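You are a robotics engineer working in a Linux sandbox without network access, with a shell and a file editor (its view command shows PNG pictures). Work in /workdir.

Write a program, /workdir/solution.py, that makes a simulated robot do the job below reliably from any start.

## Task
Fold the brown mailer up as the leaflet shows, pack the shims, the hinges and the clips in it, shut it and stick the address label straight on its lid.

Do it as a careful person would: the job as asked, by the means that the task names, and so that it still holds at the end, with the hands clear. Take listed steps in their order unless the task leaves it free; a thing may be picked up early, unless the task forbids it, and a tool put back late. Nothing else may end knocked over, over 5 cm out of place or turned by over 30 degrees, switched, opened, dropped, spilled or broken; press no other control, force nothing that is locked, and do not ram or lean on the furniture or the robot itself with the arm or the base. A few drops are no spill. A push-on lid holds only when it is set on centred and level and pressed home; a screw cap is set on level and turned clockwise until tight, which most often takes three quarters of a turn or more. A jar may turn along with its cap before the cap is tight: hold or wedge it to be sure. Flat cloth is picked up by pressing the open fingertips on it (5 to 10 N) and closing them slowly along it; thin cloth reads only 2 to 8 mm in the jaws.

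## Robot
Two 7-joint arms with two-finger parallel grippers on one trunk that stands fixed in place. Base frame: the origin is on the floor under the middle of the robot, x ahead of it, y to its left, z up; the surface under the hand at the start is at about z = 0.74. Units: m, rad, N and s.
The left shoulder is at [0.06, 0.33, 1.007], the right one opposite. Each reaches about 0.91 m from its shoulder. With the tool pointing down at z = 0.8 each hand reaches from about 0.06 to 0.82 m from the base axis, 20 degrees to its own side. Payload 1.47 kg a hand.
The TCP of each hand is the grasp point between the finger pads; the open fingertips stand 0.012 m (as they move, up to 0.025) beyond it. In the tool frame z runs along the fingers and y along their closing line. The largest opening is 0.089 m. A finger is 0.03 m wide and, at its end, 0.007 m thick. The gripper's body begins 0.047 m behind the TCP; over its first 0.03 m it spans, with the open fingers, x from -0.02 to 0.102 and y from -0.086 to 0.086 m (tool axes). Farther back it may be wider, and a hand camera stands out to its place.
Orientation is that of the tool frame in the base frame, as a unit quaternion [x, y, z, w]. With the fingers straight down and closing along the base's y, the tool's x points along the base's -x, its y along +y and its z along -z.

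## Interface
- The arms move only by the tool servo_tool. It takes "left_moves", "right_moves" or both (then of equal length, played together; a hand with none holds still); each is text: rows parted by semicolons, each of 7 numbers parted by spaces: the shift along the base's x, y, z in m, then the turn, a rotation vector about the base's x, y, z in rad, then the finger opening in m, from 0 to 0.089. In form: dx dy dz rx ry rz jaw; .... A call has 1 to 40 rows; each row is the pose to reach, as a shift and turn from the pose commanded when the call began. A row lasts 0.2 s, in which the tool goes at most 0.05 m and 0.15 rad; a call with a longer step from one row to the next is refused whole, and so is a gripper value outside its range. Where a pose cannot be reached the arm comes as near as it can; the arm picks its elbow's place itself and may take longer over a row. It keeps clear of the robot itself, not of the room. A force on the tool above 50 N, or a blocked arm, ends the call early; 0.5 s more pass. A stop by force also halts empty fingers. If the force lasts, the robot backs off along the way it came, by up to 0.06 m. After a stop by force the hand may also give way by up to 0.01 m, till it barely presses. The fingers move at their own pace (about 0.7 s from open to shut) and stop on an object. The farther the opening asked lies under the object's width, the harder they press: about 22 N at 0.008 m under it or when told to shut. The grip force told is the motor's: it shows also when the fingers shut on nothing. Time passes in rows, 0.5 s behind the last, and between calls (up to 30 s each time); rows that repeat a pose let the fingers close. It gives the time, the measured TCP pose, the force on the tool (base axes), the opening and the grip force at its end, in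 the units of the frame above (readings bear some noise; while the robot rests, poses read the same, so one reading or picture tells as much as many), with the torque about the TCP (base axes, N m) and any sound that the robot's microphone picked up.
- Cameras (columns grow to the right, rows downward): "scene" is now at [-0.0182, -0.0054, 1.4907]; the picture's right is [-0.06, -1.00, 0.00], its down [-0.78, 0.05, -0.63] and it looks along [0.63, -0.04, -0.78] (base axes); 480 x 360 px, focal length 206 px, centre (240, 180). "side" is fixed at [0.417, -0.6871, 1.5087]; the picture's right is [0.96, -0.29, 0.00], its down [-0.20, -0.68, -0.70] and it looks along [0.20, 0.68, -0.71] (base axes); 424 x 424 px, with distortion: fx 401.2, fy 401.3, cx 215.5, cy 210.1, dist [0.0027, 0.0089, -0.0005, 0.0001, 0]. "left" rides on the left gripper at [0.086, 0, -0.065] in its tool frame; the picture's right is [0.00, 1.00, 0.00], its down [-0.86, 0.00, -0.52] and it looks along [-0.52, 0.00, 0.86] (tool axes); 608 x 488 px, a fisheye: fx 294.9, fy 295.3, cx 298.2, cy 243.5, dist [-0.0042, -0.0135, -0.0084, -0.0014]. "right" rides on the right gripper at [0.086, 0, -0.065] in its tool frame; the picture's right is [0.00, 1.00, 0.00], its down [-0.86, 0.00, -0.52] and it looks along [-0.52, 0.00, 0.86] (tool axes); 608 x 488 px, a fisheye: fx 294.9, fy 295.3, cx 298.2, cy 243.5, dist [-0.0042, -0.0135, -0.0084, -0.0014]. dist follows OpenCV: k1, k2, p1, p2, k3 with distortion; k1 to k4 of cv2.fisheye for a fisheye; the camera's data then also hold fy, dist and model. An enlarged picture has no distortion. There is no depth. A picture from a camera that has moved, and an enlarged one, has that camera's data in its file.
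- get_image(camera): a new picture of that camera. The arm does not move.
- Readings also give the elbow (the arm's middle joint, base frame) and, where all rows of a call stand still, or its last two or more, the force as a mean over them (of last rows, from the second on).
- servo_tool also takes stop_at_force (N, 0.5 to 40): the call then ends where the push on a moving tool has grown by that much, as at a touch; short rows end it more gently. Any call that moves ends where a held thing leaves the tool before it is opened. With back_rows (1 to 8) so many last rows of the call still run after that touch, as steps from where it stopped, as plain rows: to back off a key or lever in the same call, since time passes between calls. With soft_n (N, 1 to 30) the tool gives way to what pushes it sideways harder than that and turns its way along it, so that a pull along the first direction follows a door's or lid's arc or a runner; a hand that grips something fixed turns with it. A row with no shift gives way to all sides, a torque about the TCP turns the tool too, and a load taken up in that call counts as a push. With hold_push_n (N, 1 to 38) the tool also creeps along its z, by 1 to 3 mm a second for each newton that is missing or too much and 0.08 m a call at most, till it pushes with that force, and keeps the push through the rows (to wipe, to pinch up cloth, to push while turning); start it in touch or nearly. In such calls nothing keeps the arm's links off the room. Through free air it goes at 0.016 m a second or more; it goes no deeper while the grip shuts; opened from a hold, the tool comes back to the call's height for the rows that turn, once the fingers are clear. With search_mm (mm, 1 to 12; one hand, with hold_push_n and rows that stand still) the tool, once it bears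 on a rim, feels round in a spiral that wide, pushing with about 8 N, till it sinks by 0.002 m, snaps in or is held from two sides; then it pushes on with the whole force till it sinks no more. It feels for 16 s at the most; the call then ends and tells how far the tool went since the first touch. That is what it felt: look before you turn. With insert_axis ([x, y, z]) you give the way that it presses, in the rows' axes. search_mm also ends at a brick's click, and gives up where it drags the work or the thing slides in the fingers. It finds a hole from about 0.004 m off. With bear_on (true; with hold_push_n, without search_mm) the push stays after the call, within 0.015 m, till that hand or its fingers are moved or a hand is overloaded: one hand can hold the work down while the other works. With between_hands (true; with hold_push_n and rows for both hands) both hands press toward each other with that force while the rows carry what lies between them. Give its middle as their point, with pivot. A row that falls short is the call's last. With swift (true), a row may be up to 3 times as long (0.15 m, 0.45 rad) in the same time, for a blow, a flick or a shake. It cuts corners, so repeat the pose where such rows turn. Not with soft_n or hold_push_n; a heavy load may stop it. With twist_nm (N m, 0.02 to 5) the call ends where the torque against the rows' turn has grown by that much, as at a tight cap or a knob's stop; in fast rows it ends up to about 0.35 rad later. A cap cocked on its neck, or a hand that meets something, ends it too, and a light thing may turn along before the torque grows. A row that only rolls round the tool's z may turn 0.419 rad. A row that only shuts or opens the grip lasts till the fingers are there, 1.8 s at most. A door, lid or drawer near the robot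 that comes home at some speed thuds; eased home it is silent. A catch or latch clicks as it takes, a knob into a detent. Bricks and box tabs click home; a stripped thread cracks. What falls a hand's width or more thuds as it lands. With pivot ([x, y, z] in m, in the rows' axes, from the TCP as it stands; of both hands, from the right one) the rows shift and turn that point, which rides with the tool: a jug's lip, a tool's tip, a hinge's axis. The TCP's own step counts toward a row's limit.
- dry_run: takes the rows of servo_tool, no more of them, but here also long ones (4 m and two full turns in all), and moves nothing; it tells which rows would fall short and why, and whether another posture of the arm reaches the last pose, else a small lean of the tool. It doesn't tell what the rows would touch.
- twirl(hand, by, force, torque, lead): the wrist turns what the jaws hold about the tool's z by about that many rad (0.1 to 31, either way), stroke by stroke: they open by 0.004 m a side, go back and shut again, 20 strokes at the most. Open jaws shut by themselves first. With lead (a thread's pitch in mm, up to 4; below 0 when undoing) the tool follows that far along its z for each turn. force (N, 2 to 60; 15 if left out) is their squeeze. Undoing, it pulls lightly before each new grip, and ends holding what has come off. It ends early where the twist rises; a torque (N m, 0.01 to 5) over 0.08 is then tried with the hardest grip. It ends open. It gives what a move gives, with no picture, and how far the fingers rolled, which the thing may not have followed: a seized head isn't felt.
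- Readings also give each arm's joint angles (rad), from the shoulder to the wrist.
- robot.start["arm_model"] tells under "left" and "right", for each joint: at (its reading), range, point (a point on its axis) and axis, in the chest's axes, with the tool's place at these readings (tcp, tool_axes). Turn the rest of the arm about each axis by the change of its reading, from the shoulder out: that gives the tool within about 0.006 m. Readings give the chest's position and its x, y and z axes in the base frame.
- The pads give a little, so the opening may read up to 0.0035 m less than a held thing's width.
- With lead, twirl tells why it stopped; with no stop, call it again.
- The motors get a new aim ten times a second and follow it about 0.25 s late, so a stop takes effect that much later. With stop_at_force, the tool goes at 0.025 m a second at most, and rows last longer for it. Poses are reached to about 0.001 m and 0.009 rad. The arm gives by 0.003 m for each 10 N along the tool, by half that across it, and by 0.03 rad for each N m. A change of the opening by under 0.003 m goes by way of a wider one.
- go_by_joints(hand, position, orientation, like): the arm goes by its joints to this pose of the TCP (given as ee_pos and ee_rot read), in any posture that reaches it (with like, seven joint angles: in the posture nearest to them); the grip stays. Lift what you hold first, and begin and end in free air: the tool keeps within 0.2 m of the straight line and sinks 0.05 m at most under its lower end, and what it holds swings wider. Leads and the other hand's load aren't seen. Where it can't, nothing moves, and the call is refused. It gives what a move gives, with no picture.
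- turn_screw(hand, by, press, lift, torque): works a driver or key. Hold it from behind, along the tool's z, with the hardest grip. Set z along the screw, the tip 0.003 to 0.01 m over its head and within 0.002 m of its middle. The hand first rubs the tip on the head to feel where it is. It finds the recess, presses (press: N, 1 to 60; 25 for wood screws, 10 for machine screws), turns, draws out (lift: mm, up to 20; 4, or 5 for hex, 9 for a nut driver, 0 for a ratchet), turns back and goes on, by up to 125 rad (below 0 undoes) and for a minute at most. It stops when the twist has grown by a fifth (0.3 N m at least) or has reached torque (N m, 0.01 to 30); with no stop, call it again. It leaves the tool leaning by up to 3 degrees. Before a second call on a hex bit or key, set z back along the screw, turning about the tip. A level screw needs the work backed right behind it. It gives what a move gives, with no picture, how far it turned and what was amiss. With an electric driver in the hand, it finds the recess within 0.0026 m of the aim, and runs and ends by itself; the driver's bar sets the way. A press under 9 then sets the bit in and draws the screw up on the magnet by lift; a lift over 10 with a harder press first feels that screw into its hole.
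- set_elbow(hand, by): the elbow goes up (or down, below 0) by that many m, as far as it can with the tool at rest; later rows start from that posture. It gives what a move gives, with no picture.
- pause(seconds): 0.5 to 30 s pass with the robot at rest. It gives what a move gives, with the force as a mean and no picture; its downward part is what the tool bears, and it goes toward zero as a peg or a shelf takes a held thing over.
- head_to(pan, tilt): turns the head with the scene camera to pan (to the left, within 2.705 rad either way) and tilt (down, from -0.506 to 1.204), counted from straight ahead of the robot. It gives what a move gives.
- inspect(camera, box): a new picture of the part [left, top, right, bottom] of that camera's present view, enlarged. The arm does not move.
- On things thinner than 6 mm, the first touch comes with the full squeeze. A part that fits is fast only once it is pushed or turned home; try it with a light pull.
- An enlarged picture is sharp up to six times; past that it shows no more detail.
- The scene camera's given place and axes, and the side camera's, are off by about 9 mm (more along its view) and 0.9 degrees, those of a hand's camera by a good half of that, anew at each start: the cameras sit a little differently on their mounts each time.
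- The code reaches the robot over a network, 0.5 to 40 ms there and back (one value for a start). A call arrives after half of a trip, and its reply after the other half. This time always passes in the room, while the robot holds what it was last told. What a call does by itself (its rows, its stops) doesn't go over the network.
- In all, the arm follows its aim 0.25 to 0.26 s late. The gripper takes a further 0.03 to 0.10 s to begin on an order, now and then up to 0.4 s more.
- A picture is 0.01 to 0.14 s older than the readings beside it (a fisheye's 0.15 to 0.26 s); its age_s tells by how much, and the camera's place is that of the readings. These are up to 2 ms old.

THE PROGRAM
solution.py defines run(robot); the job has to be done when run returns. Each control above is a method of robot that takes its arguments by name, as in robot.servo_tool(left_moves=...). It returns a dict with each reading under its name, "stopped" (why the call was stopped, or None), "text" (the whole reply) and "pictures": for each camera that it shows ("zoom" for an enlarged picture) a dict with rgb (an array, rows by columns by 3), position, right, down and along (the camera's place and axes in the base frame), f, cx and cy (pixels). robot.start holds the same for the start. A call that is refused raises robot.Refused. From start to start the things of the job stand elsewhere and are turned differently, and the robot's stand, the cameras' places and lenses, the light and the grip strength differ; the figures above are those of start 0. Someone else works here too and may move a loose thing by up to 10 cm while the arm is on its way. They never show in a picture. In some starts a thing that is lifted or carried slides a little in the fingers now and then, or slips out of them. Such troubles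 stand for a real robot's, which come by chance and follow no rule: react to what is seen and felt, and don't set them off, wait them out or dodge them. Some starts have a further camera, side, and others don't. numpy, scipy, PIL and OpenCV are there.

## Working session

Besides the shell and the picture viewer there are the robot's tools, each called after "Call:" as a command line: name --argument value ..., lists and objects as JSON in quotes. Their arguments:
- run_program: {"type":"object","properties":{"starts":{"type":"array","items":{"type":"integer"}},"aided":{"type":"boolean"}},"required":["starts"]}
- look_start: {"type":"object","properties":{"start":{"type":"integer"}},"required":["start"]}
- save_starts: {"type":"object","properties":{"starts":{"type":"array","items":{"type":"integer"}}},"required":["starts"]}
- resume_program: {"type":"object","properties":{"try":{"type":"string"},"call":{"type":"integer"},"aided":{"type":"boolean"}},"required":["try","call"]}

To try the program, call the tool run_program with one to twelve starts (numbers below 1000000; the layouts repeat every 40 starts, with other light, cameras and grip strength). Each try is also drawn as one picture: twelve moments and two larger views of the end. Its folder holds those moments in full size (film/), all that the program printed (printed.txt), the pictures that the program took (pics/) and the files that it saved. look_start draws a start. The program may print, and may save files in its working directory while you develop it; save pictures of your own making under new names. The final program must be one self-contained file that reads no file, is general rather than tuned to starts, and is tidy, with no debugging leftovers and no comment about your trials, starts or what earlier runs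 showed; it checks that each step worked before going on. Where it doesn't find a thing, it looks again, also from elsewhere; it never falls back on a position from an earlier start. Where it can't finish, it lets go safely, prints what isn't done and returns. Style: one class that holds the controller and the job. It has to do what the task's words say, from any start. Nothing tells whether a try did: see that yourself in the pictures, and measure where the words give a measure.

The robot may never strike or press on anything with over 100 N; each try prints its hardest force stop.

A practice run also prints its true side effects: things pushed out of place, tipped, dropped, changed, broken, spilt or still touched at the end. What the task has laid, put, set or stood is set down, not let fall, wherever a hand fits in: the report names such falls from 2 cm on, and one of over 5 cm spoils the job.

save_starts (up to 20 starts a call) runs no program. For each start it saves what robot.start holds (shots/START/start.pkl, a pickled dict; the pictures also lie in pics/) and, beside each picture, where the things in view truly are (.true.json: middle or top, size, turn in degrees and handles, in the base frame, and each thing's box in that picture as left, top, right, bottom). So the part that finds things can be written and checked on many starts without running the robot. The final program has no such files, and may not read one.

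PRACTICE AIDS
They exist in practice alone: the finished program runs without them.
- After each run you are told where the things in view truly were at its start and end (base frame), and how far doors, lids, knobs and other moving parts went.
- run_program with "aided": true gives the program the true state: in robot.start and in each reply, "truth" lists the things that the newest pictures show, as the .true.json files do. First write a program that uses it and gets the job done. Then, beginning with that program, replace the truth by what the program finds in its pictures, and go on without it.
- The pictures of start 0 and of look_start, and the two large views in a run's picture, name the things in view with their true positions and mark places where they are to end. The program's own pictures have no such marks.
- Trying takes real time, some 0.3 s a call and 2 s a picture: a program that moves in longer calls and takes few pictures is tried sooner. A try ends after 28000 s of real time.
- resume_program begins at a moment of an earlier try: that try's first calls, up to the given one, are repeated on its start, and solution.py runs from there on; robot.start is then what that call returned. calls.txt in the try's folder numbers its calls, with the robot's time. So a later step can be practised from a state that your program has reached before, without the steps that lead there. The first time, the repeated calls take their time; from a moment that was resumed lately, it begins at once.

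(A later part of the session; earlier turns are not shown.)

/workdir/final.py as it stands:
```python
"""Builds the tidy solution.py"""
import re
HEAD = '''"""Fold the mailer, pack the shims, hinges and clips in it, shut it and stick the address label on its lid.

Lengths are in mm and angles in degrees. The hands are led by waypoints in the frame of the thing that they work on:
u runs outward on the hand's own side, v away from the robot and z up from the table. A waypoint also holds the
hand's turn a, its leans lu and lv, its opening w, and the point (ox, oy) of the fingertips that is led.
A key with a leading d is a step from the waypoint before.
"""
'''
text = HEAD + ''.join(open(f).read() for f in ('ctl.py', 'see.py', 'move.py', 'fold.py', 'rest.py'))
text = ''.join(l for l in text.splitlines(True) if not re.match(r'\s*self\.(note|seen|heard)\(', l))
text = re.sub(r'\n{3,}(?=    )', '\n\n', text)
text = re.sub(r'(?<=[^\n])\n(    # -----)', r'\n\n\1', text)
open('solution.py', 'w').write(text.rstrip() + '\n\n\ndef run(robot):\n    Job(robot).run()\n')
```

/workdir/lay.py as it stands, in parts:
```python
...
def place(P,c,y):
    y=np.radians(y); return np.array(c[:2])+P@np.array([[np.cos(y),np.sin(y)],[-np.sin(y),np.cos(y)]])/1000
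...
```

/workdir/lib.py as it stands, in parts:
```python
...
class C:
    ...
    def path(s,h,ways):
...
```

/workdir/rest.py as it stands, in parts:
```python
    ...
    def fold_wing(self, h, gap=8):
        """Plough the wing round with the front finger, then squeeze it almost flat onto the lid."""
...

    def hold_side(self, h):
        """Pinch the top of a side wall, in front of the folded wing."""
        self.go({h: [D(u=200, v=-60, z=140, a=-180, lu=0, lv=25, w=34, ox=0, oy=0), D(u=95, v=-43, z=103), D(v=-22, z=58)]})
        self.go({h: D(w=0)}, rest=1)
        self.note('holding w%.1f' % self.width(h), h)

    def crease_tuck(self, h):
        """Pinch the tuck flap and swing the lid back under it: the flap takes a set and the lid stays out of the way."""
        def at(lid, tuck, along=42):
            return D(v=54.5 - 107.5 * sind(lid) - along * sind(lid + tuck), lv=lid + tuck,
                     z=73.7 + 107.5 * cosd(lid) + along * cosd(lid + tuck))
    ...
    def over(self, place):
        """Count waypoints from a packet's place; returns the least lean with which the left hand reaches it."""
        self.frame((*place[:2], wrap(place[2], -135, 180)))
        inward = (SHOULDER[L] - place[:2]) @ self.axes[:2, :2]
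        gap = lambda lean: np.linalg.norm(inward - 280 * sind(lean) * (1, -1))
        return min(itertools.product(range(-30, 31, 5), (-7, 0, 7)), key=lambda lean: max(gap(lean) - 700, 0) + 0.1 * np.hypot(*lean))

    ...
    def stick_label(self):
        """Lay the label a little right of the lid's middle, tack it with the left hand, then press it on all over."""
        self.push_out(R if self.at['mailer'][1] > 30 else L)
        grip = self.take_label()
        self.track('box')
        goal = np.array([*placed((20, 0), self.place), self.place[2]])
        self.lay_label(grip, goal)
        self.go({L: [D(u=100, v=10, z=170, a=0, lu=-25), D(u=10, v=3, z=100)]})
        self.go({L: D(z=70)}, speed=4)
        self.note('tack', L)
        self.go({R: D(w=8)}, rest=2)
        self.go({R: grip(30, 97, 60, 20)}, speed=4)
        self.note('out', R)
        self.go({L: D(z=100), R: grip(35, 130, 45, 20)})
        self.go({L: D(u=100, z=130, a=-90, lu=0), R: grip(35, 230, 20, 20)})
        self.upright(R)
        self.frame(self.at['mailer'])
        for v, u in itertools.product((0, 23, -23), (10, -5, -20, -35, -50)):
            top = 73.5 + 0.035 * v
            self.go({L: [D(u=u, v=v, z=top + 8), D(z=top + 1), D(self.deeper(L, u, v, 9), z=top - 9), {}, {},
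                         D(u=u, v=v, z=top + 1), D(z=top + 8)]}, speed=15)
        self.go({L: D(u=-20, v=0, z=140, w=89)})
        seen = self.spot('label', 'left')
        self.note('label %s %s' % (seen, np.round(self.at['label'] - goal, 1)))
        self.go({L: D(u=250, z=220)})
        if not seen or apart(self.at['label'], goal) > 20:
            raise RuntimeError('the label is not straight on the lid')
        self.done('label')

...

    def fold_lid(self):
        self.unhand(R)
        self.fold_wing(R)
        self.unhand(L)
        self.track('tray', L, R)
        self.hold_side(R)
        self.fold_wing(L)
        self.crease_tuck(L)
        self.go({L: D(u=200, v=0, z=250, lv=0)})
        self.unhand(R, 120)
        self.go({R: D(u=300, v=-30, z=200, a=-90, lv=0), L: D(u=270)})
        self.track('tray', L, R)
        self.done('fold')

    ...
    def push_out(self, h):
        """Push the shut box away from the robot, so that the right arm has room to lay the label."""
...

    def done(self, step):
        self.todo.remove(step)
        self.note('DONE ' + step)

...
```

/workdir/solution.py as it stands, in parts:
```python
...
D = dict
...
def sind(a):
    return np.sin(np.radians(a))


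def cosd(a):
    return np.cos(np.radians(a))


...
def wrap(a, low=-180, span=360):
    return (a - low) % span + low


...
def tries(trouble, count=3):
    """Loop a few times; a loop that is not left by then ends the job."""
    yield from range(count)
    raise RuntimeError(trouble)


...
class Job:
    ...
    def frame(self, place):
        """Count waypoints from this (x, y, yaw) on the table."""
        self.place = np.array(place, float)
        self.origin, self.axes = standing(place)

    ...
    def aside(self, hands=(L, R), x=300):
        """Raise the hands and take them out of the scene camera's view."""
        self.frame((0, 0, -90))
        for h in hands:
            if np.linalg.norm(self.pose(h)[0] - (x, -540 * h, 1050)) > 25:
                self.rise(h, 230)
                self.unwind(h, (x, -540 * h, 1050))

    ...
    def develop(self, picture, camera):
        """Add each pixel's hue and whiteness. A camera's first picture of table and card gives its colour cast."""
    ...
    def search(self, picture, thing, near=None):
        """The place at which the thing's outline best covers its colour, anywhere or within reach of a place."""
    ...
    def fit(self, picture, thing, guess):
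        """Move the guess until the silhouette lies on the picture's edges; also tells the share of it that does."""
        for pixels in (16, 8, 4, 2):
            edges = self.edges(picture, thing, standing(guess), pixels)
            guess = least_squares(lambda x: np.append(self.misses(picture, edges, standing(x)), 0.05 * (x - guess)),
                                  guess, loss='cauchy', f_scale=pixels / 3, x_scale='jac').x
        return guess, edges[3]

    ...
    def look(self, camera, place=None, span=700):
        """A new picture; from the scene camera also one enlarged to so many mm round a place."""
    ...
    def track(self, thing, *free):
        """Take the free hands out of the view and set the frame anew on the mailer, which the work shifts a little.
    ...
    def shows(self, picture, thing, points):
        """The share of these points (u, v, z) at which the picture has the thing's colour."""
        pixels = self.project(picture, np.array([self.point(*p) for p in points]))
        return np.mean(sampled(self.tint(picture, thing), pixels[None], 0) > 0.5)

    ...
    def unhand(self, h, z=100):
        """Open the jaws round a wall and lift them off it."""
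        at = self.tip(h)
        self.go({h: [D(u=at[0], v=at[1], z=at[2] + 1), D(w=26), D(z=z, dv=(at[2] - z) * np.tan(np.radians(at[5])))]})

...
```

View /workdir/tmp/m185.png

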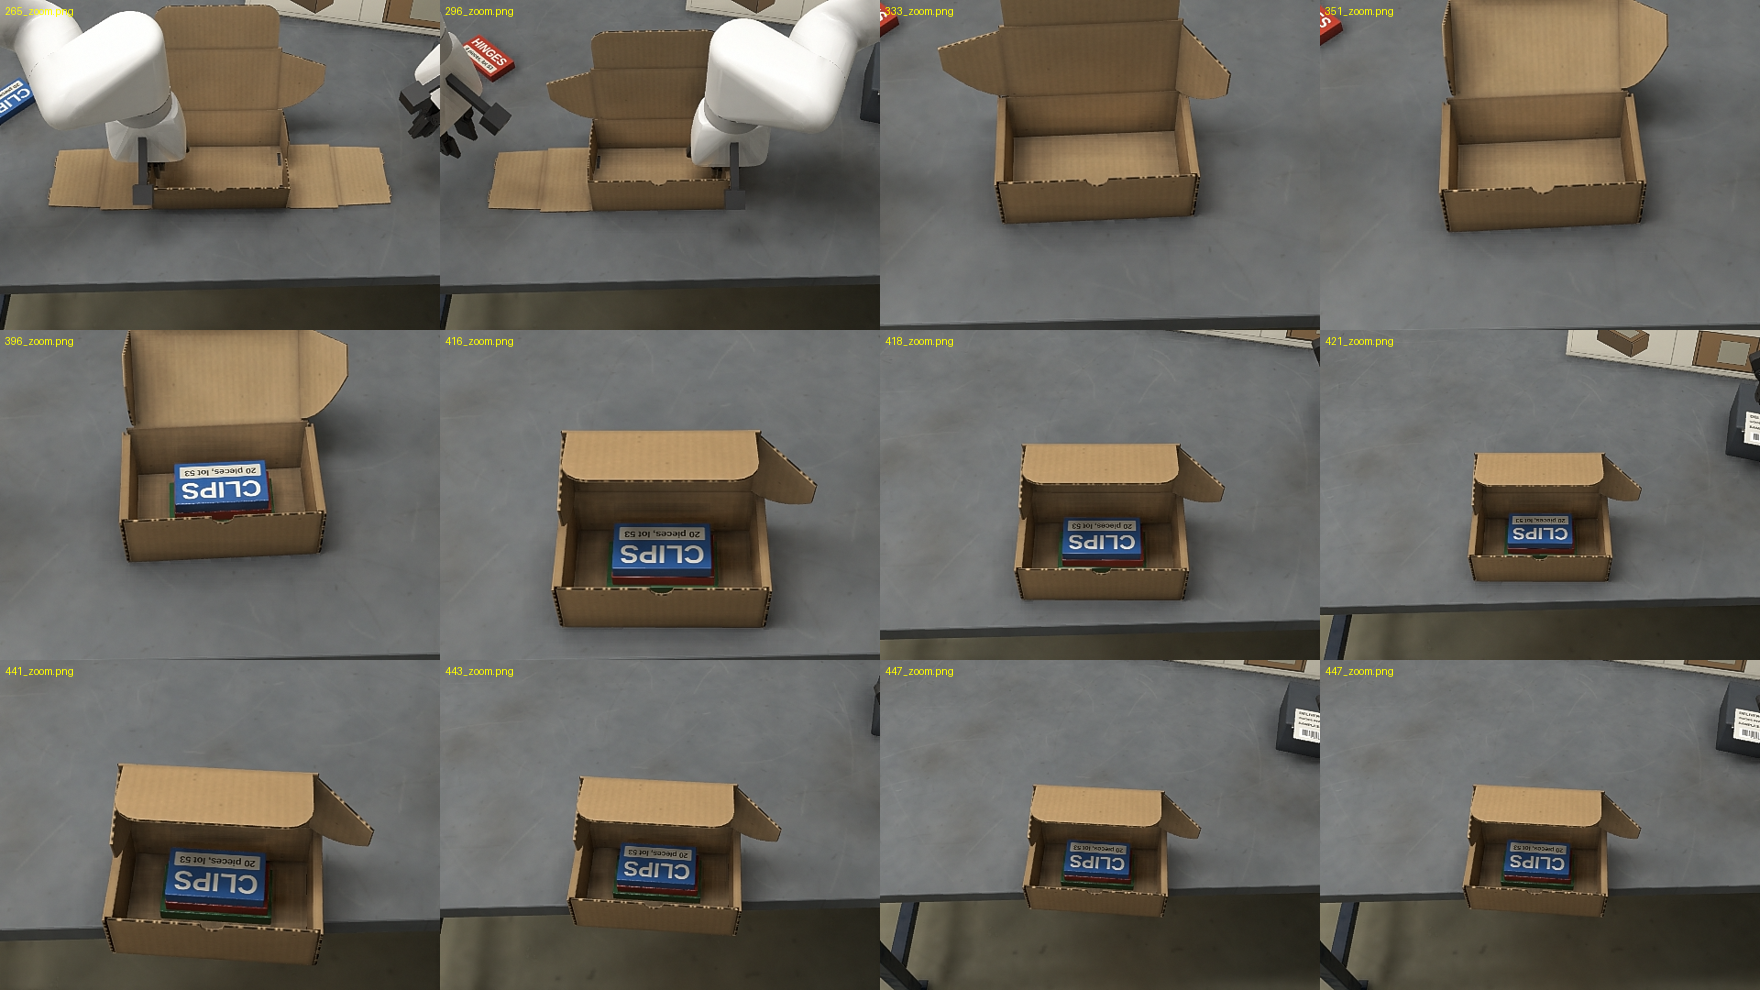

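View /workdir/runs/113_start185/film.png

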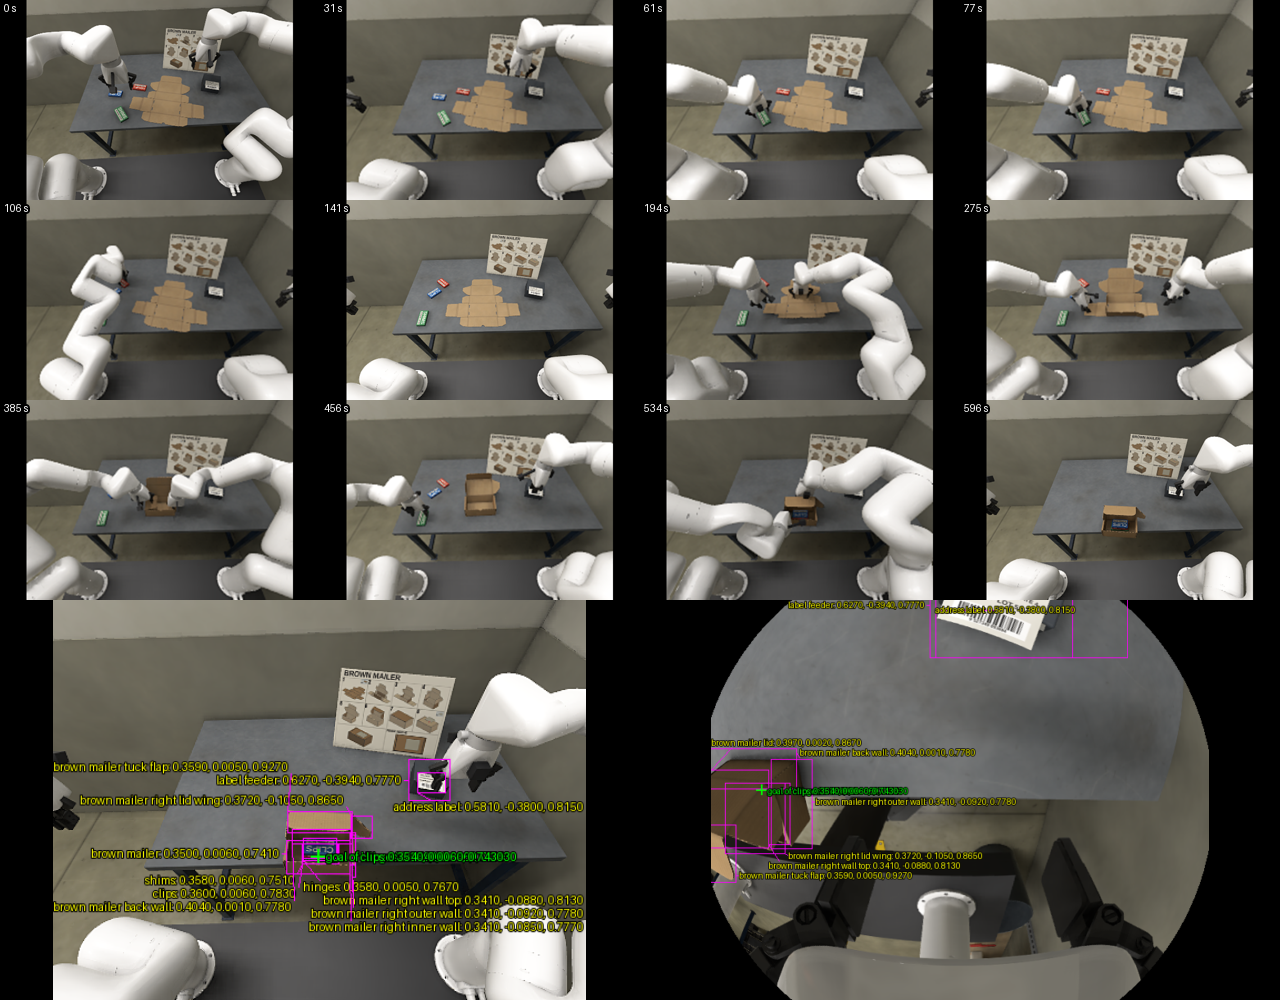

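```bash
cd /workdir; cp rest.py tmp/rest_v4.py; cp fold.py tmp/fold_v4.py; python3 - <<'E'
import re
def sub(fs,a,b):
    for f in fs:
        s=open(f).read()
        if a in s:
            assert s.count(a)==1,a
            open(f,'w').write(s.replace(a,b)); return
    raise SystemExit('missing: '+a)
F=('rest.py','fold.py')
sub(F,'''    def hold_side(self, h):
''','''    def wing_out(self, h, picture):
        """Whether the picture shows card beside the upright lid, where a wing stands that has sprung back."""
        spans = ([(h * (87 + r * cosd(t)), 55 - r * sind(t), z) for r in (42, 47, 52) for z in (130, 137, 144)] for t in (15, 30, 45))
        return max(self.shows(picture, 'card', span) for span in spans) > 0.5

    def hold_side(self, h):
''')
s=open('rest.py').read()
print(s[s.index('    def fold_lid'):s.index('    def done')])
E
python3 final.py; cp solution.py tmp/cand.py; cp tidy_v4.py solution.py
cat > tmp/t_wing.py <<'E'
import sys,glob,json,numpy as np
sys.path.insert(0,'/workdir/tmp')
import cand as S
from PIL import Image
from multiprocessing import Pool
def load(f):
    d=json.load(open(f[:-4]+'.json')); d['rgb']=np.array(Image.open(f).convert('RGB')); return d
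def one(r):
    fs=[f for f in sorted(glob.glob(r+'/pics/*.png')) if '/000_' not in f]
    pat=''.join(f.split('_')[-1][0] for f in fs)
    k=pat.rfind('z'*12+'l')+12
    j=S.Job.__new__(S.Job); j.mount={c:np.zeros(6) for c in('scene','left','right')}; j.grey={}; j.at={}
    j.develop(load(fs[0]),'scene')
    p=j.develop(load(fs[k-2]),'scene')
    best=(None,0)
    for y in (-10,30,70):
      for x in (470,500):
        g=np.array([x,y,np.degrees(np.arctan2(max(y,0),x))-90]); c=j.fit(p,'tray',j.fit(p,'tray',g)[0])
        if c[1]>best[1]: best=c
    if best[1]<0.7:
        g=j.search(p,'tray',np.array([490,0,-90.])); g[2]=S.wrap(g[2],-180,180); best=max(best,j.fit(p,'tray',g),key=lambda c:c[1])
    j.frame(best[0]); out=[]
    for h in (1,-1):
        out.append(''.join('%d'%round(9*j.shows(p,'card',[(h*(87+r*S.cosd(t)),55-r*S.sind(t),z) for r in (42,47,52) for z in (130,137,144)])) for t in (15,30,45)))
    return '%s:%.1f R%s L%s'%(r.split('start')[1],best[1],*out)
rs=sorted(glob.glob('runs/11[23]_*')+glob.glob('runs/109_*')+glob.glob('runs/10[346]_*'))
with Pool(6) as P: print(' | '.join(P.map(one,rs)))
E
timeout 200 python3 tmp/t_wing.py 2>&1 | tail; sed -n '/def unhand/,/def fold_wing/p' solution.py
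```

```text
    def fold_lid(self):
        self.unhand(R)
        self.fold_wing(R)
        self.unhand(L)
        self.track('tray', L, R)
        self.hold_side(R)
        self.fold_wing(L)
        self.crease_tuck(L)
        self.go({L: D(u=200, v=0, z=250, lv=0)})
        self.unhand(R, 120)
        self.go({R: D(u=300, v=-30, z=200, a=-90, lv=0), L: D(u=270)})
        self.track('tray', L, R)
        self.done('fold')

    def close(self):
        """Shut the lid, and look from the side that it stays down."""
        h = L if self.at['mailer'][1] > 30 else R
        above = list(itertools.product([-85 * h], range(-30, 21, 5), (95, 105)))
        self.go({L: D(u=300, z=200)})
        for _ in tries('the lid does not stay shut'):
            self.track('tray', L, R)
            home = self.shut(h)
            self.aside((-h,))
            self.frame(self.at['mailer'])
            self.go({h: D(u=170, v=0, z=190, a=90, lu=-15, w=89, ox=0)})
            share = self.shows(self.look(NAME[h]), 'card', above)
            self.note('ajar %.2f' % share)
            self.go({h: D(u=270, z=200, a=0, lu=0)})
            if home and share < 0.05:
                break
        self.done('shut')

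    def push_out(self, h):
        """Push the shut box away from the robot, so that the right arm has room to lay the label."""
        self.track('box', L, R)
        self.go({h: self.behind_front(-62)})
        self.go({h: [D(v=max(515 - self.place[0], -62)), D(dv=-15)]}, speed=12)
        self.go({h: [D(z=120), D(u=200, v=-60, z=200, lu=0, lv=0, oy=0)]})
        self.at['mailer'] = np.array([*placed((0, max(570 - self.place[0], 0)), self.place), self.place[2]])
        self.aside()
        self.track('box')


100:0.7 R000 L986 | 101:1.0 R000 L986 | 103:1.0 R000 L986 | 104:1.0 R000 L986 | 106:0.8 R000 L988 | 110:1.0 R000 L986 | 112:1.0 R000 L965 | 113:0.9 R000 L988 | 114:1.0 R000 L965 | 115:1.0 R000 L988 | 118:1.0 R000 L986 | 119:1.0 R000 L965 | 120:1.0 R000 L986 | 121:0.7 R000 L963 | 122:1.0 R000 L986 | 123:1.0 R000 L986 | 124:1.0 R000 L986 | 125:1.0 R000 L987 | 126:0.9 R000 L986 | 127:0.7 R000 L987 | 128:1.0 R000 L975 | 129:1.0 R000 L988 | 130:1.0 R000 L988 | 131:1.0 R000 L986 | 132:1.0 R000 L987 | 133:1.0 R000 L987 | 134:0.8 R000 L863 | 135:0.7 R000 L988 | 136:1.0 R000 L988 | 137:1.0 R000 L998 | 138:1.0 R000 L965 | 139:1.0 R000 L998 | 374:0.7 R000 L976 | 414:1.0 R000 L986 | 454:1.0 R000 L988 | 494:1.0 R000 L976 | 534:1.0 R000 L986 | 574:1.0 R000 L986 | 614:1.0 R000 L987 | 654:1.0 R000 L986 | 694:1.0 R000 L986 | 734:1.0 R000 L986 | 774:1.0 R000 L986 | 814:1.0 R000 L986 | 142:1.0 R000 L965 | 145:1.0 R000 L986 | 147:1.0 R000 L987 | 148:1.0 R000 L965 | 149:0.9 R000 L987 | 151:1.0 R000 L986 | 156:1.0 R000 L986 | 157:0.8 R000 L965 | 163:1.0 R000 L966 | 170:1.0 R000 L988 | 187:1.0 R000 L988 | 614:1.0 R000 L986 | 164:1.0 R000 L986 | 166:1.0 R000 L986 | 171:1.0 R000 L986 | 175:1.0 R000 L986 | 178:1.0 R000 L987 | 181:1.0 R000 L987 | 185:1.0 R029 L998 | 192:1.0 R000 L986 | 193:0.9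 R000 L998 | 199:1.0 R000 L986 | 294:1.0 R000 L987 | 614:1.0 R000 L987
    def unhand(self, h, z=100):
        """Open the jaws round a wall and lift them off it."""
        at = self.tip(h)
        self.go({h: [D(u=at[0], v=at[1], z=at[2] + 1), D(w=26), D(z=z, dv=(at[2] - z) * np.tan(np.radians(at[5])))]})

    # ------------------------------------------------------------ the lid

    def fold_wing(self, h, gap=8):
```

```bash
cd /workdir; python3 - <<'E'
s=open('rest.py').read()
def sub(a,b):
    global s
    assert s.count(a)==1,a
    s=s.replace(a,b)
sub('''        self.unhand(R)
        self.fold_wing(R)
        self.unhand(L)
        self.track('tray', L, R)
        self.hold_side(R)
        self.fold_wing(L)
        self.crease_tuck(L)
''','''        """Fold each wing until it stays, while the other hand holds the box; then crease the tuck flap."""
        self.unhand(R)
        for _ in tries('the right wing does not stay folded'):
            self.fold_wing(R)
            self.unhand(L)
            self.track('tray', L, R)
            if not self.wing_out(R, self.picture):
                break
            self.hold_side(L)
        self.hold_side(R)
        for _ in tries('the left wing does not stay folded'):
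            self.fold_wing(L)
            if not self.wing_out(L, self.look('scene', self.at['mailer'], 460)):
                break
        self.crease_tuck(L)
''')
sub('''            if home and share < 0.05:
                break
''','''            if home and share < 0.05:
                break
            self.push_out(h, 'tray', self.at['workplace'][0])
''')
sub('''    def push_out(self, h):
        """Push the shut box away from the robot, so that the right arm has room to lay the label."""
        self.track('box', L, R)
''','''    def push_out(self, h, thing, x):
        """Push the open or shut box away from the robot, until its middle is x ahead of it."""
        self.track(thing, L, R)
''')
sub("D(v=max(515 - self.place[0], -62))","D(v=max(x - 55 - self.place[0], -62))")
sub('''max(570 - self.place[0], 0)), self.place), self.place[2]])
        self.aside()
        self.track('box')
''','''max(x - self.place[0], 0)), self.place), self.place[2]])
        self.aside()
        self.track(thing)
''')
sub("self.push_out(R if self.at['mailer'][1] > 30 else L)","self.push_out(R if self.at['mailer'][1] > 30 else L, 'box', 570)")
sub('''"""Lay the label a little right of the lid's middle, tack it with the left hand, then press it on all over."""''',
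'''"""Make room for the right arm and lay the label a little right of the lid's middle.
        The left hand tacks it, then presses it on all over."""''')
open('rest.py','w').write(s)
E
python3 final.py; cp solution.py tidy_v5.py; python3 -c "import tidy_v5"; python3 -m pyflakes solution.py 2>/dev/null; diff tidy_v4.py tidy_v5.py; for n in 200 201 202 207 208 213 216 220 226 238; do ls -d runs/*_start$n 2>/dev/null; done
```

```text
908a909,913
>     def wing_out(self, h, picture):
>         """Whether the picture shows card beside the upright lid, where a wing stands that has sprung back."""
>         spans = ([(h * (87 + r * cosd(t)), 55 - r * sind(t), z) for r in (42, 47, 52) for z in (130, 137, 144)] for t in (15, 30, 45))
>         return max(self.shows(picture, 'card', span) for span in spans) > 0.5
> 
1135,1136c1140,1142
<         """Lay the label a little right of the lid's middle, tack it with the left hand, then press it on all over."""
<         self.push_out(R if self.at['mailer'][1] > 30 else L)
---
>         """Make room for the right arm and lay the label a little right of the lid's middle.
>         The left hand tacks it, then presses it on all over."""
>         self.push_out(R if self.at['mailer'][1] > 30 else L, 'box', 570)
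1235a1242
>         """Fold each wing until it stays, while the other hand holds the box; then crease the tuck flap."""
1237,1239c1244,1250
<         self.fold_wing(R)
<         self.unhand(L)
<         self.track('tray', L, R)
---
>         for _ in tries('the right wing does not stay folded'):
>             self.fold_wing(R)
>             self.unhand(L)
>             self.track('tray', L, R)
>             if not self.wing_out(R, self.picture):
>                 break
>             self.hold_side(L)
1241c1252,1255
<         self.fold_wing(L)
---
>         for _ in tries('the left wing does not stay folded'):
>             self.fold_wing(L)
>             if not self.wing_out(L, self.look('scene', self.at['mailer'], 460)):
>                 break
1263a1278
>             self.push_out(h, 'tray', self.at['workplace'][0])
1266,1268c1281,1283
<     def push_out(self, h):
<         """Push the shut box away from the robot, so that the right arm has room to lay the label."""
<         self.track('box', L, R)
---
>     def push_out(self, h, thing, x):
>         """Push the open or shut box away from the robot, until its middle is x ahead of it."""
>         self.track(thing, L, R)
1270c1285
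<         self.go({h: [D(v=max(515 - self.place[0], -62)), D(dv=-15)]}, speed=12)
---
>         self.go({h: [D(v=max(x - 55 - self.place[0], -62)), D(dv=-15)]}, speed=12)
1272c1287
<         self.at['mailer'] = np.array([*placed((0, max(570 - self.place[0], 0)), self.place), self.place[2]])
---
>         self.at['mailer'] = np.array([*placed((0, max(x - self.place[0], 0)), self.place), self.place[2]])
1274c1289
<         self.track('box')
---
>         self.track(thing)
```

Call:
run_program --starts '[185,200,201,202,207,208,213,216,220,226,238]'

```text
start 185: the program ran to its end; ended at 682 s after 465 calls; force stops 0; side effects: none; picture: runs/114_start185/film.png
truly, at the start (base frame, m): brown mailer middle [0.469, -0.057, 0.741], turned -103.0 degrees; shims middle [0.429, 0.242, 0.748], turned -148.0 degrees; brown mailer inside top [0.473, -0.058, 0.743], turned -103.0 degrees; hinges middle [0.653, 0.129, 0.748], turned 76.0 degrees; clips middle [0.605, 0.303, 0.748], turned 81.0 degrees; address label middle [0.581, -0.38, 0.815], turned -107.0 degrees; label feeder middle [0.627, -0.394, 0.777], turned -107.0 degrees; brown mailer right lid wing middle [0.62, -0.208, 0.741], turned to 0.0 degrees (shut 90.0, open 0.0); brown mailer right back ear middle [0.53, -0.194, 0.741], turned to 0.0 degrees (shut 90.0, open 0.0); brown mailer left inner wall middle [0.516, 0.15, 0.741], turned to 0.0 degrees (shut 90.0, open 0.0); brown mailer left front ear middle [0.408, 0.08, 0.741], turned to -0.0 degrees (shut 90.0, open 0.0); brown mailer left wall top middle [0.508, 0.113, 0.741], turned to 0.0 degrees (shut 90.0, open 0.0); brown mailer right wall top middle [0.43, -0.226, 0.741], turned to 0.0 degrees (shut 90.0, open 0.0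); brown mailer left outer wall middle [0.499, 0.074, 0.741], turned to -0.0 degrees (shut 90.0, open 0.0); brown mailer right inner wall middle [0.422, -0.264, 0.741], turned to 0.0 degrees (shut 90.0, open 0.0); brown mailer right outer wall middle [0.439, -0.188, 0.741], turned to -0.0 degrees (shut 90.0, open 0.0)
truly, at the end (base frame, m): brown mailer middle [0.571, -0.003, 0.741], turned -97.0 degrees; shims middle [0.573, -0.004, 0.751], turned 82.0 degrees; brown mailer inside top [0.575, -0.004, 0.743], turned -97.0 degrees; hinges middle [0.575, -0.003, 0.767], turned -97.0 degrees; clips middle [0.573, -0.003, 0.783], turned 83.0 degrees; address label middle [0.572, -0.024, 0.813], turned -95.0 degrees; brown mailer left wall top middle [0.582, 0.091, 0.813], turned to 90.8 degrees (shut 90.0, open 0.0); brown mailer left outer wall middle [0.583, 0.094, 0.778], turned to 89.6 degrees (shut 90.0, open 0.0); brown mailer left lid wing middle [0.584, 0.083, 0.785], turned to 89.2 degrees (shut 90.0, open 0.0); brown mailer left inner wall middle [0.582, 0.087, 0.778], turned to 88.6 degrees (shut 90.0, open 0.0); brown mailer left back ear middle [0.612, 0.088, 0.776], turned to 89.5 degrees (shut 90.0, open 0.0); brown mailer left front ear middle [0.551, 0.095, 0.776], turned to 89.5 degrees (shut 90.0, open 0.0); brown mailer lid middle [0.572, -0.004, 0.811], turned to 92.1 degrees (shut 90.0, open 0.0); brown mailer back wall middle [0.626, -0.01, 0.778], turned to 90.4 degrees (shut 90.0, open 0.0); brown mailer tuck flap middle [0.519, 0.003, 0.776], turned to 87.5 degrees (shut 90.0, open 0.0); brown mailer front wall middle [0.515, 0.003, 0.777], turned to 89.2 degrees (shut 90.0, open 0.0)
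truly, parts that move: brown mailer right lid wing turns from 90 (shut) to 0 (open) degrees: 0 at the start, 0 to 172 on the way, 89.2 at the end; brown mailer right back ear turns from 90 (shut) to 0 (open) degrees: 0 at the start, -15.9 to 164.5 on the way, 89.5 at the end; brown mailer left inner wall turns from 90 (shut) to 0 (open) degrees: 0 at the start, 0 to 109.4 on the way, 88.6 at the end; brown mailer left front ear turns from 90 (shut) to 0 (open) degrees: -0 at the start, -11.7 to 169.9 on the way, 89.5 at the end; brown mailer left wall top turns from 90 (shut) to 0 (open) degrees: 0 at the start, -0.4 to 97.7 on the way, 90.8 at the end; brown mailer right wall top turns from 90 (shut) to 0 (open) degrees: 0 at the start, -0.4 to 97.9 on the way, 88.9 at the end; brown mailer left outer wall turns from 90 (shut) to 0 (open) degrees: -0 at the start, -0 to 90.3 on the way, 89.6 at the end; brown mailer right inner wall turns from 90 (shut) to 0 (open) degrees: 0 at the start, 0 to 108.9 on the way, 90.5 at the end
The mailer is folded, packed, shut and labelled.

start 200: the program ran to its end; ended at 622 s after 423 calls; force stops 1, the hardest at 50 N; side effects: none; picture: runs/114_start200/film.png
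truly, at the start (base frame, m): brown mailer middle [0.518, -0.03, 0.741], turned -86.0 degrees; shims middle [0.638, 0.327, 0.748], turned 102.0 degrees; brown mailer inside top [0.522, -0.029, 0.743], turned -86.0 degrees; hinges middle [0.754, 0.154, 0.748], turned -61.0 degrees; clips middle [0.505, 0.257, 0.748], turned -161.0 degrees; address label middle [0.646, -0.402, 0.815], turned -117.0 degrees; brown mailer left inner wall middle [0.501, 0.182, 0.741], turned to 0.0 degrees (shut 90.0, open 0.0); brown mailer right front ear middle [0.437, -0.156, 0.741], turned to -0.0 degrees (shut 90.0, open 0.0); brown mailer left wall top middle [0.504, 0.144, 0.741], turned to 0.0 degrees (shut 90.0, open 0.0); brown mailer left outer wall middle [0.507, 0.104, 0.741], turned to -0.0 degrees (shut 90.0, open 0.0); brown mailer right outer wall middle [0.528, -0.164, 0.741], turned to -0.0 degrees (shut 90.0, open 0.0); brown mailer right wall top middle [0.531, -0.203, 0.741], turned to 0.0 degrees (shut 90.0, open 0.0); brown mailer right inner wall middle [0.534, -0.242, 0.741], turned to 0.0 degrees (shut 90.0, open 0.0); brown mailer front wall middle [0.427, -0.037, 0.741], turned to 0.0 degrees (shut 90.0, open 0.0); brown mailer left front ear middle [0.419, 0.083, 0.741], turned to -0.0 degrees (shut 90.0, open 0.0); brown mailer left back ear middle [0.598, 0.096, 0.741], turned to 0.0 degrees (shut 90.0, open 0.0)
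truly, at the end (base frame, m): brown mailer middle [0.572, -0.007, 0.741], turned -96.0 degrees; shims middle [0.578, -0.007, 0.751], turned 84.0 degrees; brown mailer inside top [0.576, -0.008, 0.743], turned -96.0 degrees; hinges middle [0.573, -0.008, 0.767], turned -96.0 degrees; clips middle [0.577, -0.01, 0.783], turned 84.0 degrees; address label middle [0.572, -0.03, 0.813], turned -96.0 degrees; brown mailer left wall top middle [0.583, 0.087, 0.814], turned to 90.1 degrees (shut 90.0, open 0.0); brown mailer left outer wall middle [0.583, 0.091, 0.778], turned to 89.6 degrees (shut 90.0, open 0.0); brown mailer left lid wing middle [0.584, 0.079, 0.785], turned to 89.2 degrees (shut 90.0, open 0.0); brown mailer left inner wall middle [0.583, 0.083, 0.778], turned to 89.4 degrees (shut 90.0, open 0.0); brown mailer left back ear middle [0.613, 0.084, 0.776], turned to 89.5 degrees (shut 90.0, open 0.0); brown mailer left front ear middle [0.552, 0.091, 0.776], turned to 89.5 degrees (shut 90.0, open 0.0); brown mailer lid middle [0.573, -0.007, 0.811], turned to 91.4 degrees (shut 90.0, open 0.0); brown mailer back wall middle [0.627, -0.013, 0.778], turned to 91.1 degrees (shut 90.0, open 0.0); brown mailer front wall middle [0.517, -0.001, 0.777], turned to 89.2 degrees (shut 90.0, open 0.0); brown mailer tuck flap middle [0.52, -0.001, 0.776], turned to 88.2 degrees (shut 90.0, open 0.0)
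truly, parts that move: brown mailer left inner wall turns from 90 (shut) to 0 (open) degrees: 0 at the start, 0 to 109.1 on the way, 89.4 at the end; brown mailer right front ear turns from 90 (shut) to 0 (open) degrees: -0 at the start, -36.8 to 170.9 on the way, 89.5 at the end; brown mailer left wall top turns from 90 (shut) to 0 (open) degrees: 0 at the start, -0.5 to 97.9 on the way, 90.1 at the end; brown mailer left outer wall turns from 90 (shut) to 0 (open) degrees: -0 at the start, -0 to 90.3 on the way, 89.6 at the end; brown mailer right outer wall turns from 90 (shut) to 0 (open) degrees: -0 at the start, -0 to 90.3 on the way, 89.6 at the end; brown mailer right wall top turns from 90 (shut) to 0 (open) degrees: 0 at the start, -0.5 to 98.1 on the way, 89.4 at the end; brown mailer right inner wall turns from 90 (shut) to 0 (open) degrees: 0 at the start, -0.5 to 110.8 on the way, 90 at the end; brown mailer front wall turns from 90 (shut) to 0 (open) degrees: 0 at the start, -0.1 to 152.5 on the way, 89.2 at the end
The mailer is folded, packed, shut and labelled.

start 201: the program ran to its end; ended at 716 s after 477 calls; force stops 1, the hardest at 50 N; side effects: none; picture: runs/114_start201/film.png
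truly, at the start (base frame, m): brown mailer middle [0.441, -0.175, 0.741], turned -66.0 degrees; shims middle [0.425, 0.213, 0.748], turned -40.0 degrees; brown mailer inside top [0.445, -0.173, 0.743], turned -66.0 degrees; hinges middle [0.705, 0.104, 0.748], turned -58.0 degrees; clips middle [0.588, 0.237, 0.748], turned -14.0 degrees; address label middle [0.498, -0.496, 0.815], turned -91.0 degrees; brown mailer right back ear middle [0.573, -0.247, 0.741], turned to 0.0 degrees (shut 90.0, open 0.0); brown mailer right outer wall middle [0.496, -0.298, 0.741], turned to -0.0 degrees (shut 90.0, open 0.0); brown mailer right wall top middle [0.513, -0.334, 0.741], turned to 0.0 degrees (shut 90.0, open 0.0); brown mailer right inner wall middle [0.528, -0.369, 0.741], turned to 0.0 degrees (shut 90.0, open 0.0); brown mailer right lid wing middle [0.653, -0.205, 0.741], turned to 0.0 degrees (shut 90.0, open 0.0); brown mailer back wall middle [0.525, -0.137, 0.741], turned to -0.0 degrees (shut 90.0, open 0.0); brown mailer right front ear middle [0.408, -0.321, 0.741], turned to -0.0 degrees (shut 90.0, open 0.0); brown mailer lid middle [0.607, -0.101, 0.741], turned to -0.0 degrees (shut 90.0, open 0.0); label feeder middle [0.546, -0.498, 0.777], turned -91.0 degrees; brown mailer front wall middle [0.358, -0.212, 0.741], turned to 0.0 degrees (shut 90.0, open 0.0)
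truly, at the end (base frame, m): brown mailer middle [0.575, -0.005, 0.741], turned -97.0 degrees; shims middle [0.577, -0.006, 0.751], turned -96.0 degrees; brown mailer inside top [0.579, -0.005, 0.743], turned -97.0 degrees; hinges middle [0.578, -0.009, 0.767], turned -96.0 degrees; clips middle [0.578, -0.009, 0.783], turned -97.0 degrees; address label middle [0.577, -0.027, 0.813], turned -95.0 degrees; brown mailer left wall top middle [0.586, 0.09, 0.814], turned to 82.7 degrees (shut 90.0, open 0.0); brown mailer left outer wall middle [0.586, 0.093, 0.778], turned to 89.6 degrees (shut 90.0, open 0.0); brown mailer left lid wing middle [0.588, 0.081, 0.785], turned to 89.3 degrees (shut 90.0, open 0.0); brown mailer left inner wall middle [0.585, 0.086, 0.779], turned to 96.6 degrees (shut 90.0, open 0.0); brown mailer left front ear middle [0.551, 0.094, 0.779], turned to 89.5 degrees (shut 90.0, open 0.0); brown mailer left back ear middle [0.616, 0.086, 0.776], turned to 89.5 degrees (shut 90.0, open 0.0); brown mailer lid middle [0.576, -0.005, 0.811], turned to 92.6 degrees (shut 90.0, open 0.0); brown mailer back wall middle [0.63, -0.011, 0.778], turned to 89.8 degrees (shut 90.0, open 0.0); brown mailer tuck flap middle [0.523, 0.001, 0.776], turned to 86.8 degrees (shut 90.0, open 0.0); brown mailer front wall middle [0.515, 0.002, 0.777], turned to 83.1 degrees (shut 90.0, open 0.0)
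truly, parts that move: brown mailer right back ear turns from 90 (shut) to 0 (open) degrees: 0 at the start, -15.3 to 158.2 on the way, 89.5 at the end; brown mailer right outer wall turns from 90 (shut) to 0 (open) degrees: -0 at the start, -0 to 90.7 on the way, 89.7 at the end; brown mailer right wall top turns from 90 (shut) to 0 (open) degrees: 0 at the start, -0.7 to 80.9 on the way, 77.1 at the end; brown mailer right inner wall turns from 90 (shut) to 0 (open) degrees: 0 at the start, -0.5 to 121.9 on the way, 102.2 at the end; brown mailer right lid wing turns from 90 (shut) to 0 (open) degrees: 0 at the start, 0 to 172 on the way, 89.2 at the end; brown mailer back wall turns from 90 (shut) to 0 (open) degrees: -0 at the start, -0 to 145.8 on the way, 89.8 at the end; brown mailer right front ear turns from 90 (shut) to 0 (open) degrees: -0 at the start, -28.5 to 172 on the way, 89.5 at the end; brown mailer lid turns from 90 (shut) to 0 (open) degrees: -0 at the start, -71.4 to 92.7 on the way, 92.6 at the end
The mailer is folded, packed, shut and labelled.

start 202: the program ran to its end; ended at 618 s after 415 calls; force stops 0; side effects: none; picture: runs/114_start202/film.png
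truly, at the start (base frame, m): brown mailer middle [0.502, 0.004, 0.741], turned -99.0 degrees; shims middle [0.434, 0.283, 0.748], turned 84.0 degrees; brown mailer inside top [0.506, 0.003, 0.743], turned -99.0 degrees; hinges middle [0.641, 0.218, 0.748], turned -131.0 degrees; clips middle [0.654, 0.333, 0.748], turned 174.0 degrees; address label middle [0.549, -0.426, 0.815], turned -71.0 degrees; brown mailer right wall top middle [0.476, -0.168, 0.741], turned to 0.0 degrees (shut 90.0, open 0.0); brown mailer right inner wall middle [0.47, -0.206, 0.741], turned to 0.0 degrees (shut 90.0, open 0.0); brown mailer right outer wall middle [0.482, -0.129, 0.741], turned to -0.0 degrees (shut 90.0, open 0.0); brown mailer right back ear middle [0.573, -0.128, 0.741], turned to 0.0 degrees (shut 90.0, open 0.0); brown mailer right front ear middle [0.395, -0.101, 0.741], turned to -0.0 degrees (shut 90.0, open 0.0); brown mailer right lid wing middle [0.664, -0.136, 0.741], turned to 0.0 degrees (shut 90.0, open 0.0); brown mailer back wall middle [0.593, -0.01, 0.741], turned to -0.0 degrees (shut 90.0, open 0.0); brown mailer left front ear middle [0.431, 0.136, 0.741], turned to -0.0 degrees (shut 90.0, open 0.0); label feeder middle [0.595, -0.411, 0.777], turned -71.0 degrees; brown mailer left wall top middle [0.528, 0.176, 0.741], turned to 0.0 degrees (shut 90.0, open 0.0)
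truly, at the end (base frame, m): brown mailer middle [0.571, -0.006, 0.741], turned -97.0 degrees; shims middle [0.574, -0.007, 0.751], turned 84.0 degrees; brown mailer inside top [0.575, -0.006, 0.743], turned -97.0 degrees; hinges middle [0.575, -0.008, 0.767], turned -97.0 degrees; clips middle [0.576, -0.007, 0.783], turned 83.0 degrees; address label middle [0.569, -0.028, 0.813], turned -101.0 degrees; brown mailer left wall top middle [0.583, 0.089, 0.814], turned to 88.2 degrees (shut 90.0, open 0.0); brown mailer left outer wall middle [0.583, 0.092, 0.778], turned to 89.6 degrees (shut 90.0, open 0.0); brown mailer left lid wing middle [0.585, 0.081, 0.785], turned to 89.2 degrees (shut 90.0, open 0.0); brown mailer left inner wall middle [0.582, 0.085, 0.778], turned to 91.2 degrees (shut 90.0, open 0.0); brown mailer left back ear middle [0.613, 0.085, 0.776], turned to 89.5 degrees (shut 90.0, open 0.0); brown mailer left front ear middle [0.552, 0.093, 0.776], turned to 89.5 degrees (shut 90.0, open 0.0); brown mailer lid middle [0.573, -0.006, 0.811], turned to 92.5 degrees (shut 90.0, open 0.0); brown mailer back wall middle [0.626, -0.012, 0.778], turned to 89.9 degrees (shut 90.0, open 0.0); brown mailer tuck flap middle [0.519, 0.001, 0.776], turned to 87.0 degrees (shut 90.0, open 0.0); brown mailer front wall middle [0.516, 0.001, 0.777], turned to 89.2 degrees (shut 90.0, open 0.0)
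truly, parts that move: brown mailer right wall top turns from 90 (shut) to 0 (open) degrees: 0 at the start, -0.4 to 98.1 on the way, 89.4 at the end; brown mailer right inner wall turns from 90 (shut) to 0 (open) degrees: 0 at the start, -0.5 to 110.6 on the way, 90 at the end; brown mailer right outer wall turns from 90 (shut) to 0 (open) degrees: -0 at the start, -0.1 to 90.3 on the way, 89.6 at the end; brown mailer right back ear turns from 90 (shut) to 0 (open) degrees: 0 at the start, -22 to 164.4 on the way, 89.5 at the end; brown mailer right front ear turns from 90 (shut) to 0 (open) degrees: -0 at the start, -29 to 171.6 on the way, 89.5 at the end; brown mailer right lid wing turns from 90 (shut) to 0 (open) degrees: 0 at the start, 0 to 172 on the way, 89.2 at the end; brown mailer back wall turns from 90 (shut) to 0 (open) degrees: -0 at the start, -0 to 147.7 on the way, 89.9 at the end; brown mailer left front ear turns from 90 (shut) to 0 (open) degrees: -0 at the start, -12.6 to 171.3 on the way, 89.5 at the end
The mailer is folded, packed, shut and labelled.

start 207: the program ran to its end; ended at 618 s after 415 calls; force stops 0; side effects: none; picture: runs/114_start207/film.png
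truly, at the start (base frame, m): brown mailer middle [0.465, 0.026, 0.741], turned -74.0 degrees; shims middle [0.402, 0.338, 0.748], turned 99.0 degrees; brown mailer inside top [0.469, 0.027, 0.743], turned -74.0 degrees; hinges middle [0.651, 0.27, 0.748], turned -13.0 degrees; clips middle [0.507, 0.476, 0.748], turned 147.0 degrees; address label middle [0.441, -0.369, 0.815], turned -125.0 degrees; brown mailer right front ear middle [0.413, -0.114, 0.741], turned to -0.0 degrees (shut 90.0, open 0.0); brown mailer right outer wall middle [0.504, -0.103, 0.741], turned to -0.0 degrees (shut 90.0, open 0.0); brown mailer right wall top middle [0.515, -0.141, 0.741], turned to 0.0 degrees (shut 90.0, open 0.0); brown mailer front wall middle [0.378, 0.0, 0.741], turned to 0.0 degrees (shut 90.0, open 0.0); brown mailer right inner wall middle [0.526, -0.178, 0.741], turned to 0.0 degrees (shut 90.0, open 0.0); brown mailer right back ear middle [0.586, -0.063, 0.741], turned to 0.0 degrees (shut 90.0, open 0.0); brown mailer back wall middle [0.553, 0.052, 0.741], turned to -0.0 degrees (shut 90.0, open 0.0); brown mailer left inner wall middle [0.405, 0.23, 0.741], turned to 0.0 degrees (shut 90.0, open 0.0); brown mailer left wall top middle [0.416, 0.193, 0.741], turned to 0.0 degrees (shut 90.0, open 0.0); brown mailer right lid wing middle [0.671, -0.032, 0.741], turned to 0.0 degrees (shut 90.0, open 0.0)
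truly, at the end (base frame, m): brown mailer middle [0.571, 0.029, 0.741], turned -92.0 degrees; shims middle [0.575, 0.027, 0.751], turned 89.0 degrees; brown mailer inside top [0.575, 0.028, 0.743], turned -92.0 degrees; hinges middle [0.575, 0.03, 0.767], turned -92.0 degrees; clips middle [0.576, 0.029, 0.783], turned 88.0 degrees; address label middle [0.57, 0.007, 0.813], turned -92.0 degrees; brown mailer left wall top middle [0.575, 0.124, 0.813], turned to 90.9 degrees (shut 90.0, open 0.0); brown mailer left outer wall middle [0.575, 0.127, 0.778], turned to 89.6 degrees (shut 90.0, open 0.0); brown mailer left lid wing middle [0.576, 0.116, 0.785], turned to 89.2 degrees (shut 90.0, open 0.0); brown mailer left inner wall middle [0.575, 0.12, 0.778], turned to 88.5 degrees (shut 90.0, open 0.0); brown mailer left back ear middle [0.605, 0.122, 0.776], turned to 89.5 degrees (shut 90.0, open 0.0); brown mailer left front ear middle [0.544, 0.125, 0.776], turned to 89.5 degrees (shut 90.0, open 0.0); brown mailer lid middle [0.571, 0.029, 0.811], turned to 91.4 degrees (shut 90.0, open 0.0); brown mailer back wall middle [0.626, 0.026, 0.778], turned to 91.1 degrees (shut 90.0, open 0.0); brown mailer front wall middle [0.515, 0.031, 0.777], turned to 89.2 degrees (shut 90.0, open 0.0); brown mailer tuck flap middle [0.518, 0.031, 0.776], turned to 88.3 degrees (shut 90.0, open 0.0)
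truly, parts that move: brown mailer right front ear turns from 90 (shut) to 0 (open) degrees: -0 at the start, -34.5 to 170.3 on the way, 89.5 at the end; brown mailer right outer wall turns from 90 (shut) to 0 (open) degrees: -0 at the start, -0 to 90.3 on the way, 89.6 at the end; brown mailer right wall top turns from 90 (shut) to 0 (open) degrees: 0 at the start, -0.4 to 97.1 on the way, 87.6 at the end; brown mailer front wall turns from 90 (shut) to 0 (open) degrees: 0 at the start, 0 to 151.9 on the way, 89.2 at the end; brown mailer right inner wall turns from 90 (shut) to 0 (open) degrees: 0 at the start, -0.2 to 109.5 on the way, 91.9 at the end; brown mailer right back ear turns from 90 (shut) to 0 (open) degrees: 0 at the start, -15.8 to 166.1 on the way, 89.5 at the end; brown mailer back wall turns from 90 (shut) to 0 (open) degrees: -0 at the start, -0 to 146.1 on the way, 91.1 at the end; brown mailer left inner wall turns from 90 (shut) to 0 (open) degrees: 0 at the start, -0.1 to 109.6 on the way, 88.5 at the end
The mailer is folded, packed, shut and labelled.

start 208: the program ran to its end; ended at 696 s after 486 calls; force stops 0; side effects: none; picture: runs/114_start208/film.png
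truly, at the start (base frame, m): brown mailer middle [0.492, -0.065, 0.741], turned -65.0 degrees; shims middle [0.452, 0.266, 0.748], turned -97.0 degrees; brown mailer inside top [0.496, -0.063, 0.743], turned -65.0 degrees; hinges middle [0.697, 0.167, 0.748], turned -179.0 degrees; clips middle [0.614, 0.341, 0.748], turned -85.0 degrees; address label middle [0.476, -0.381, 0.815], turned -125.0 degrees; brown mailer left inner wall middle [0.403, 0.128, 0.741], turned to 0.0 degrees (shut 90.0, open 0.0); brown mailer left wall top middle [0.419, 0.093, 0.741], turned to 0.0 degrees (shut 90.0, open 0.0); brown mailer left back ear middle [0.524, 0.081, 0.741], turned to 0.0 degrees (shut 90.0, open 0.0); brown mailer left lid wing middle [0.609, 0.114, 0.741], turned to 0.0 degrees (shut 90.0, open 0.0); brown mailer left outer wall middle [0.436, 0.057, 0.741], turned to -0.0 degrees (shut 90.0, open 0.0); brown mailer front wall middle [0.409, -0.103, 0.741], turned to 0.0 degrees (shut 90.0, open 0.0); brown mailer right front ear middle [0.46, -0.211, 0.741], turned to -0.0 degrees (shut 90.0, open 0.0); brown mailer left front ear middle [0.36, 0.006, 0.741], turned to -0.0 degrees (shut 90.0, open 0.0); brown mailer right outer wall middle [0.548, -0.187, 0.741], turned to -0.0 degrees (shut 90.0, open 0.0); brown mailer back wall middle [0.575, -0.027, 0.741], turned to -0.0 degrees (shut 90.0, open 0.0)
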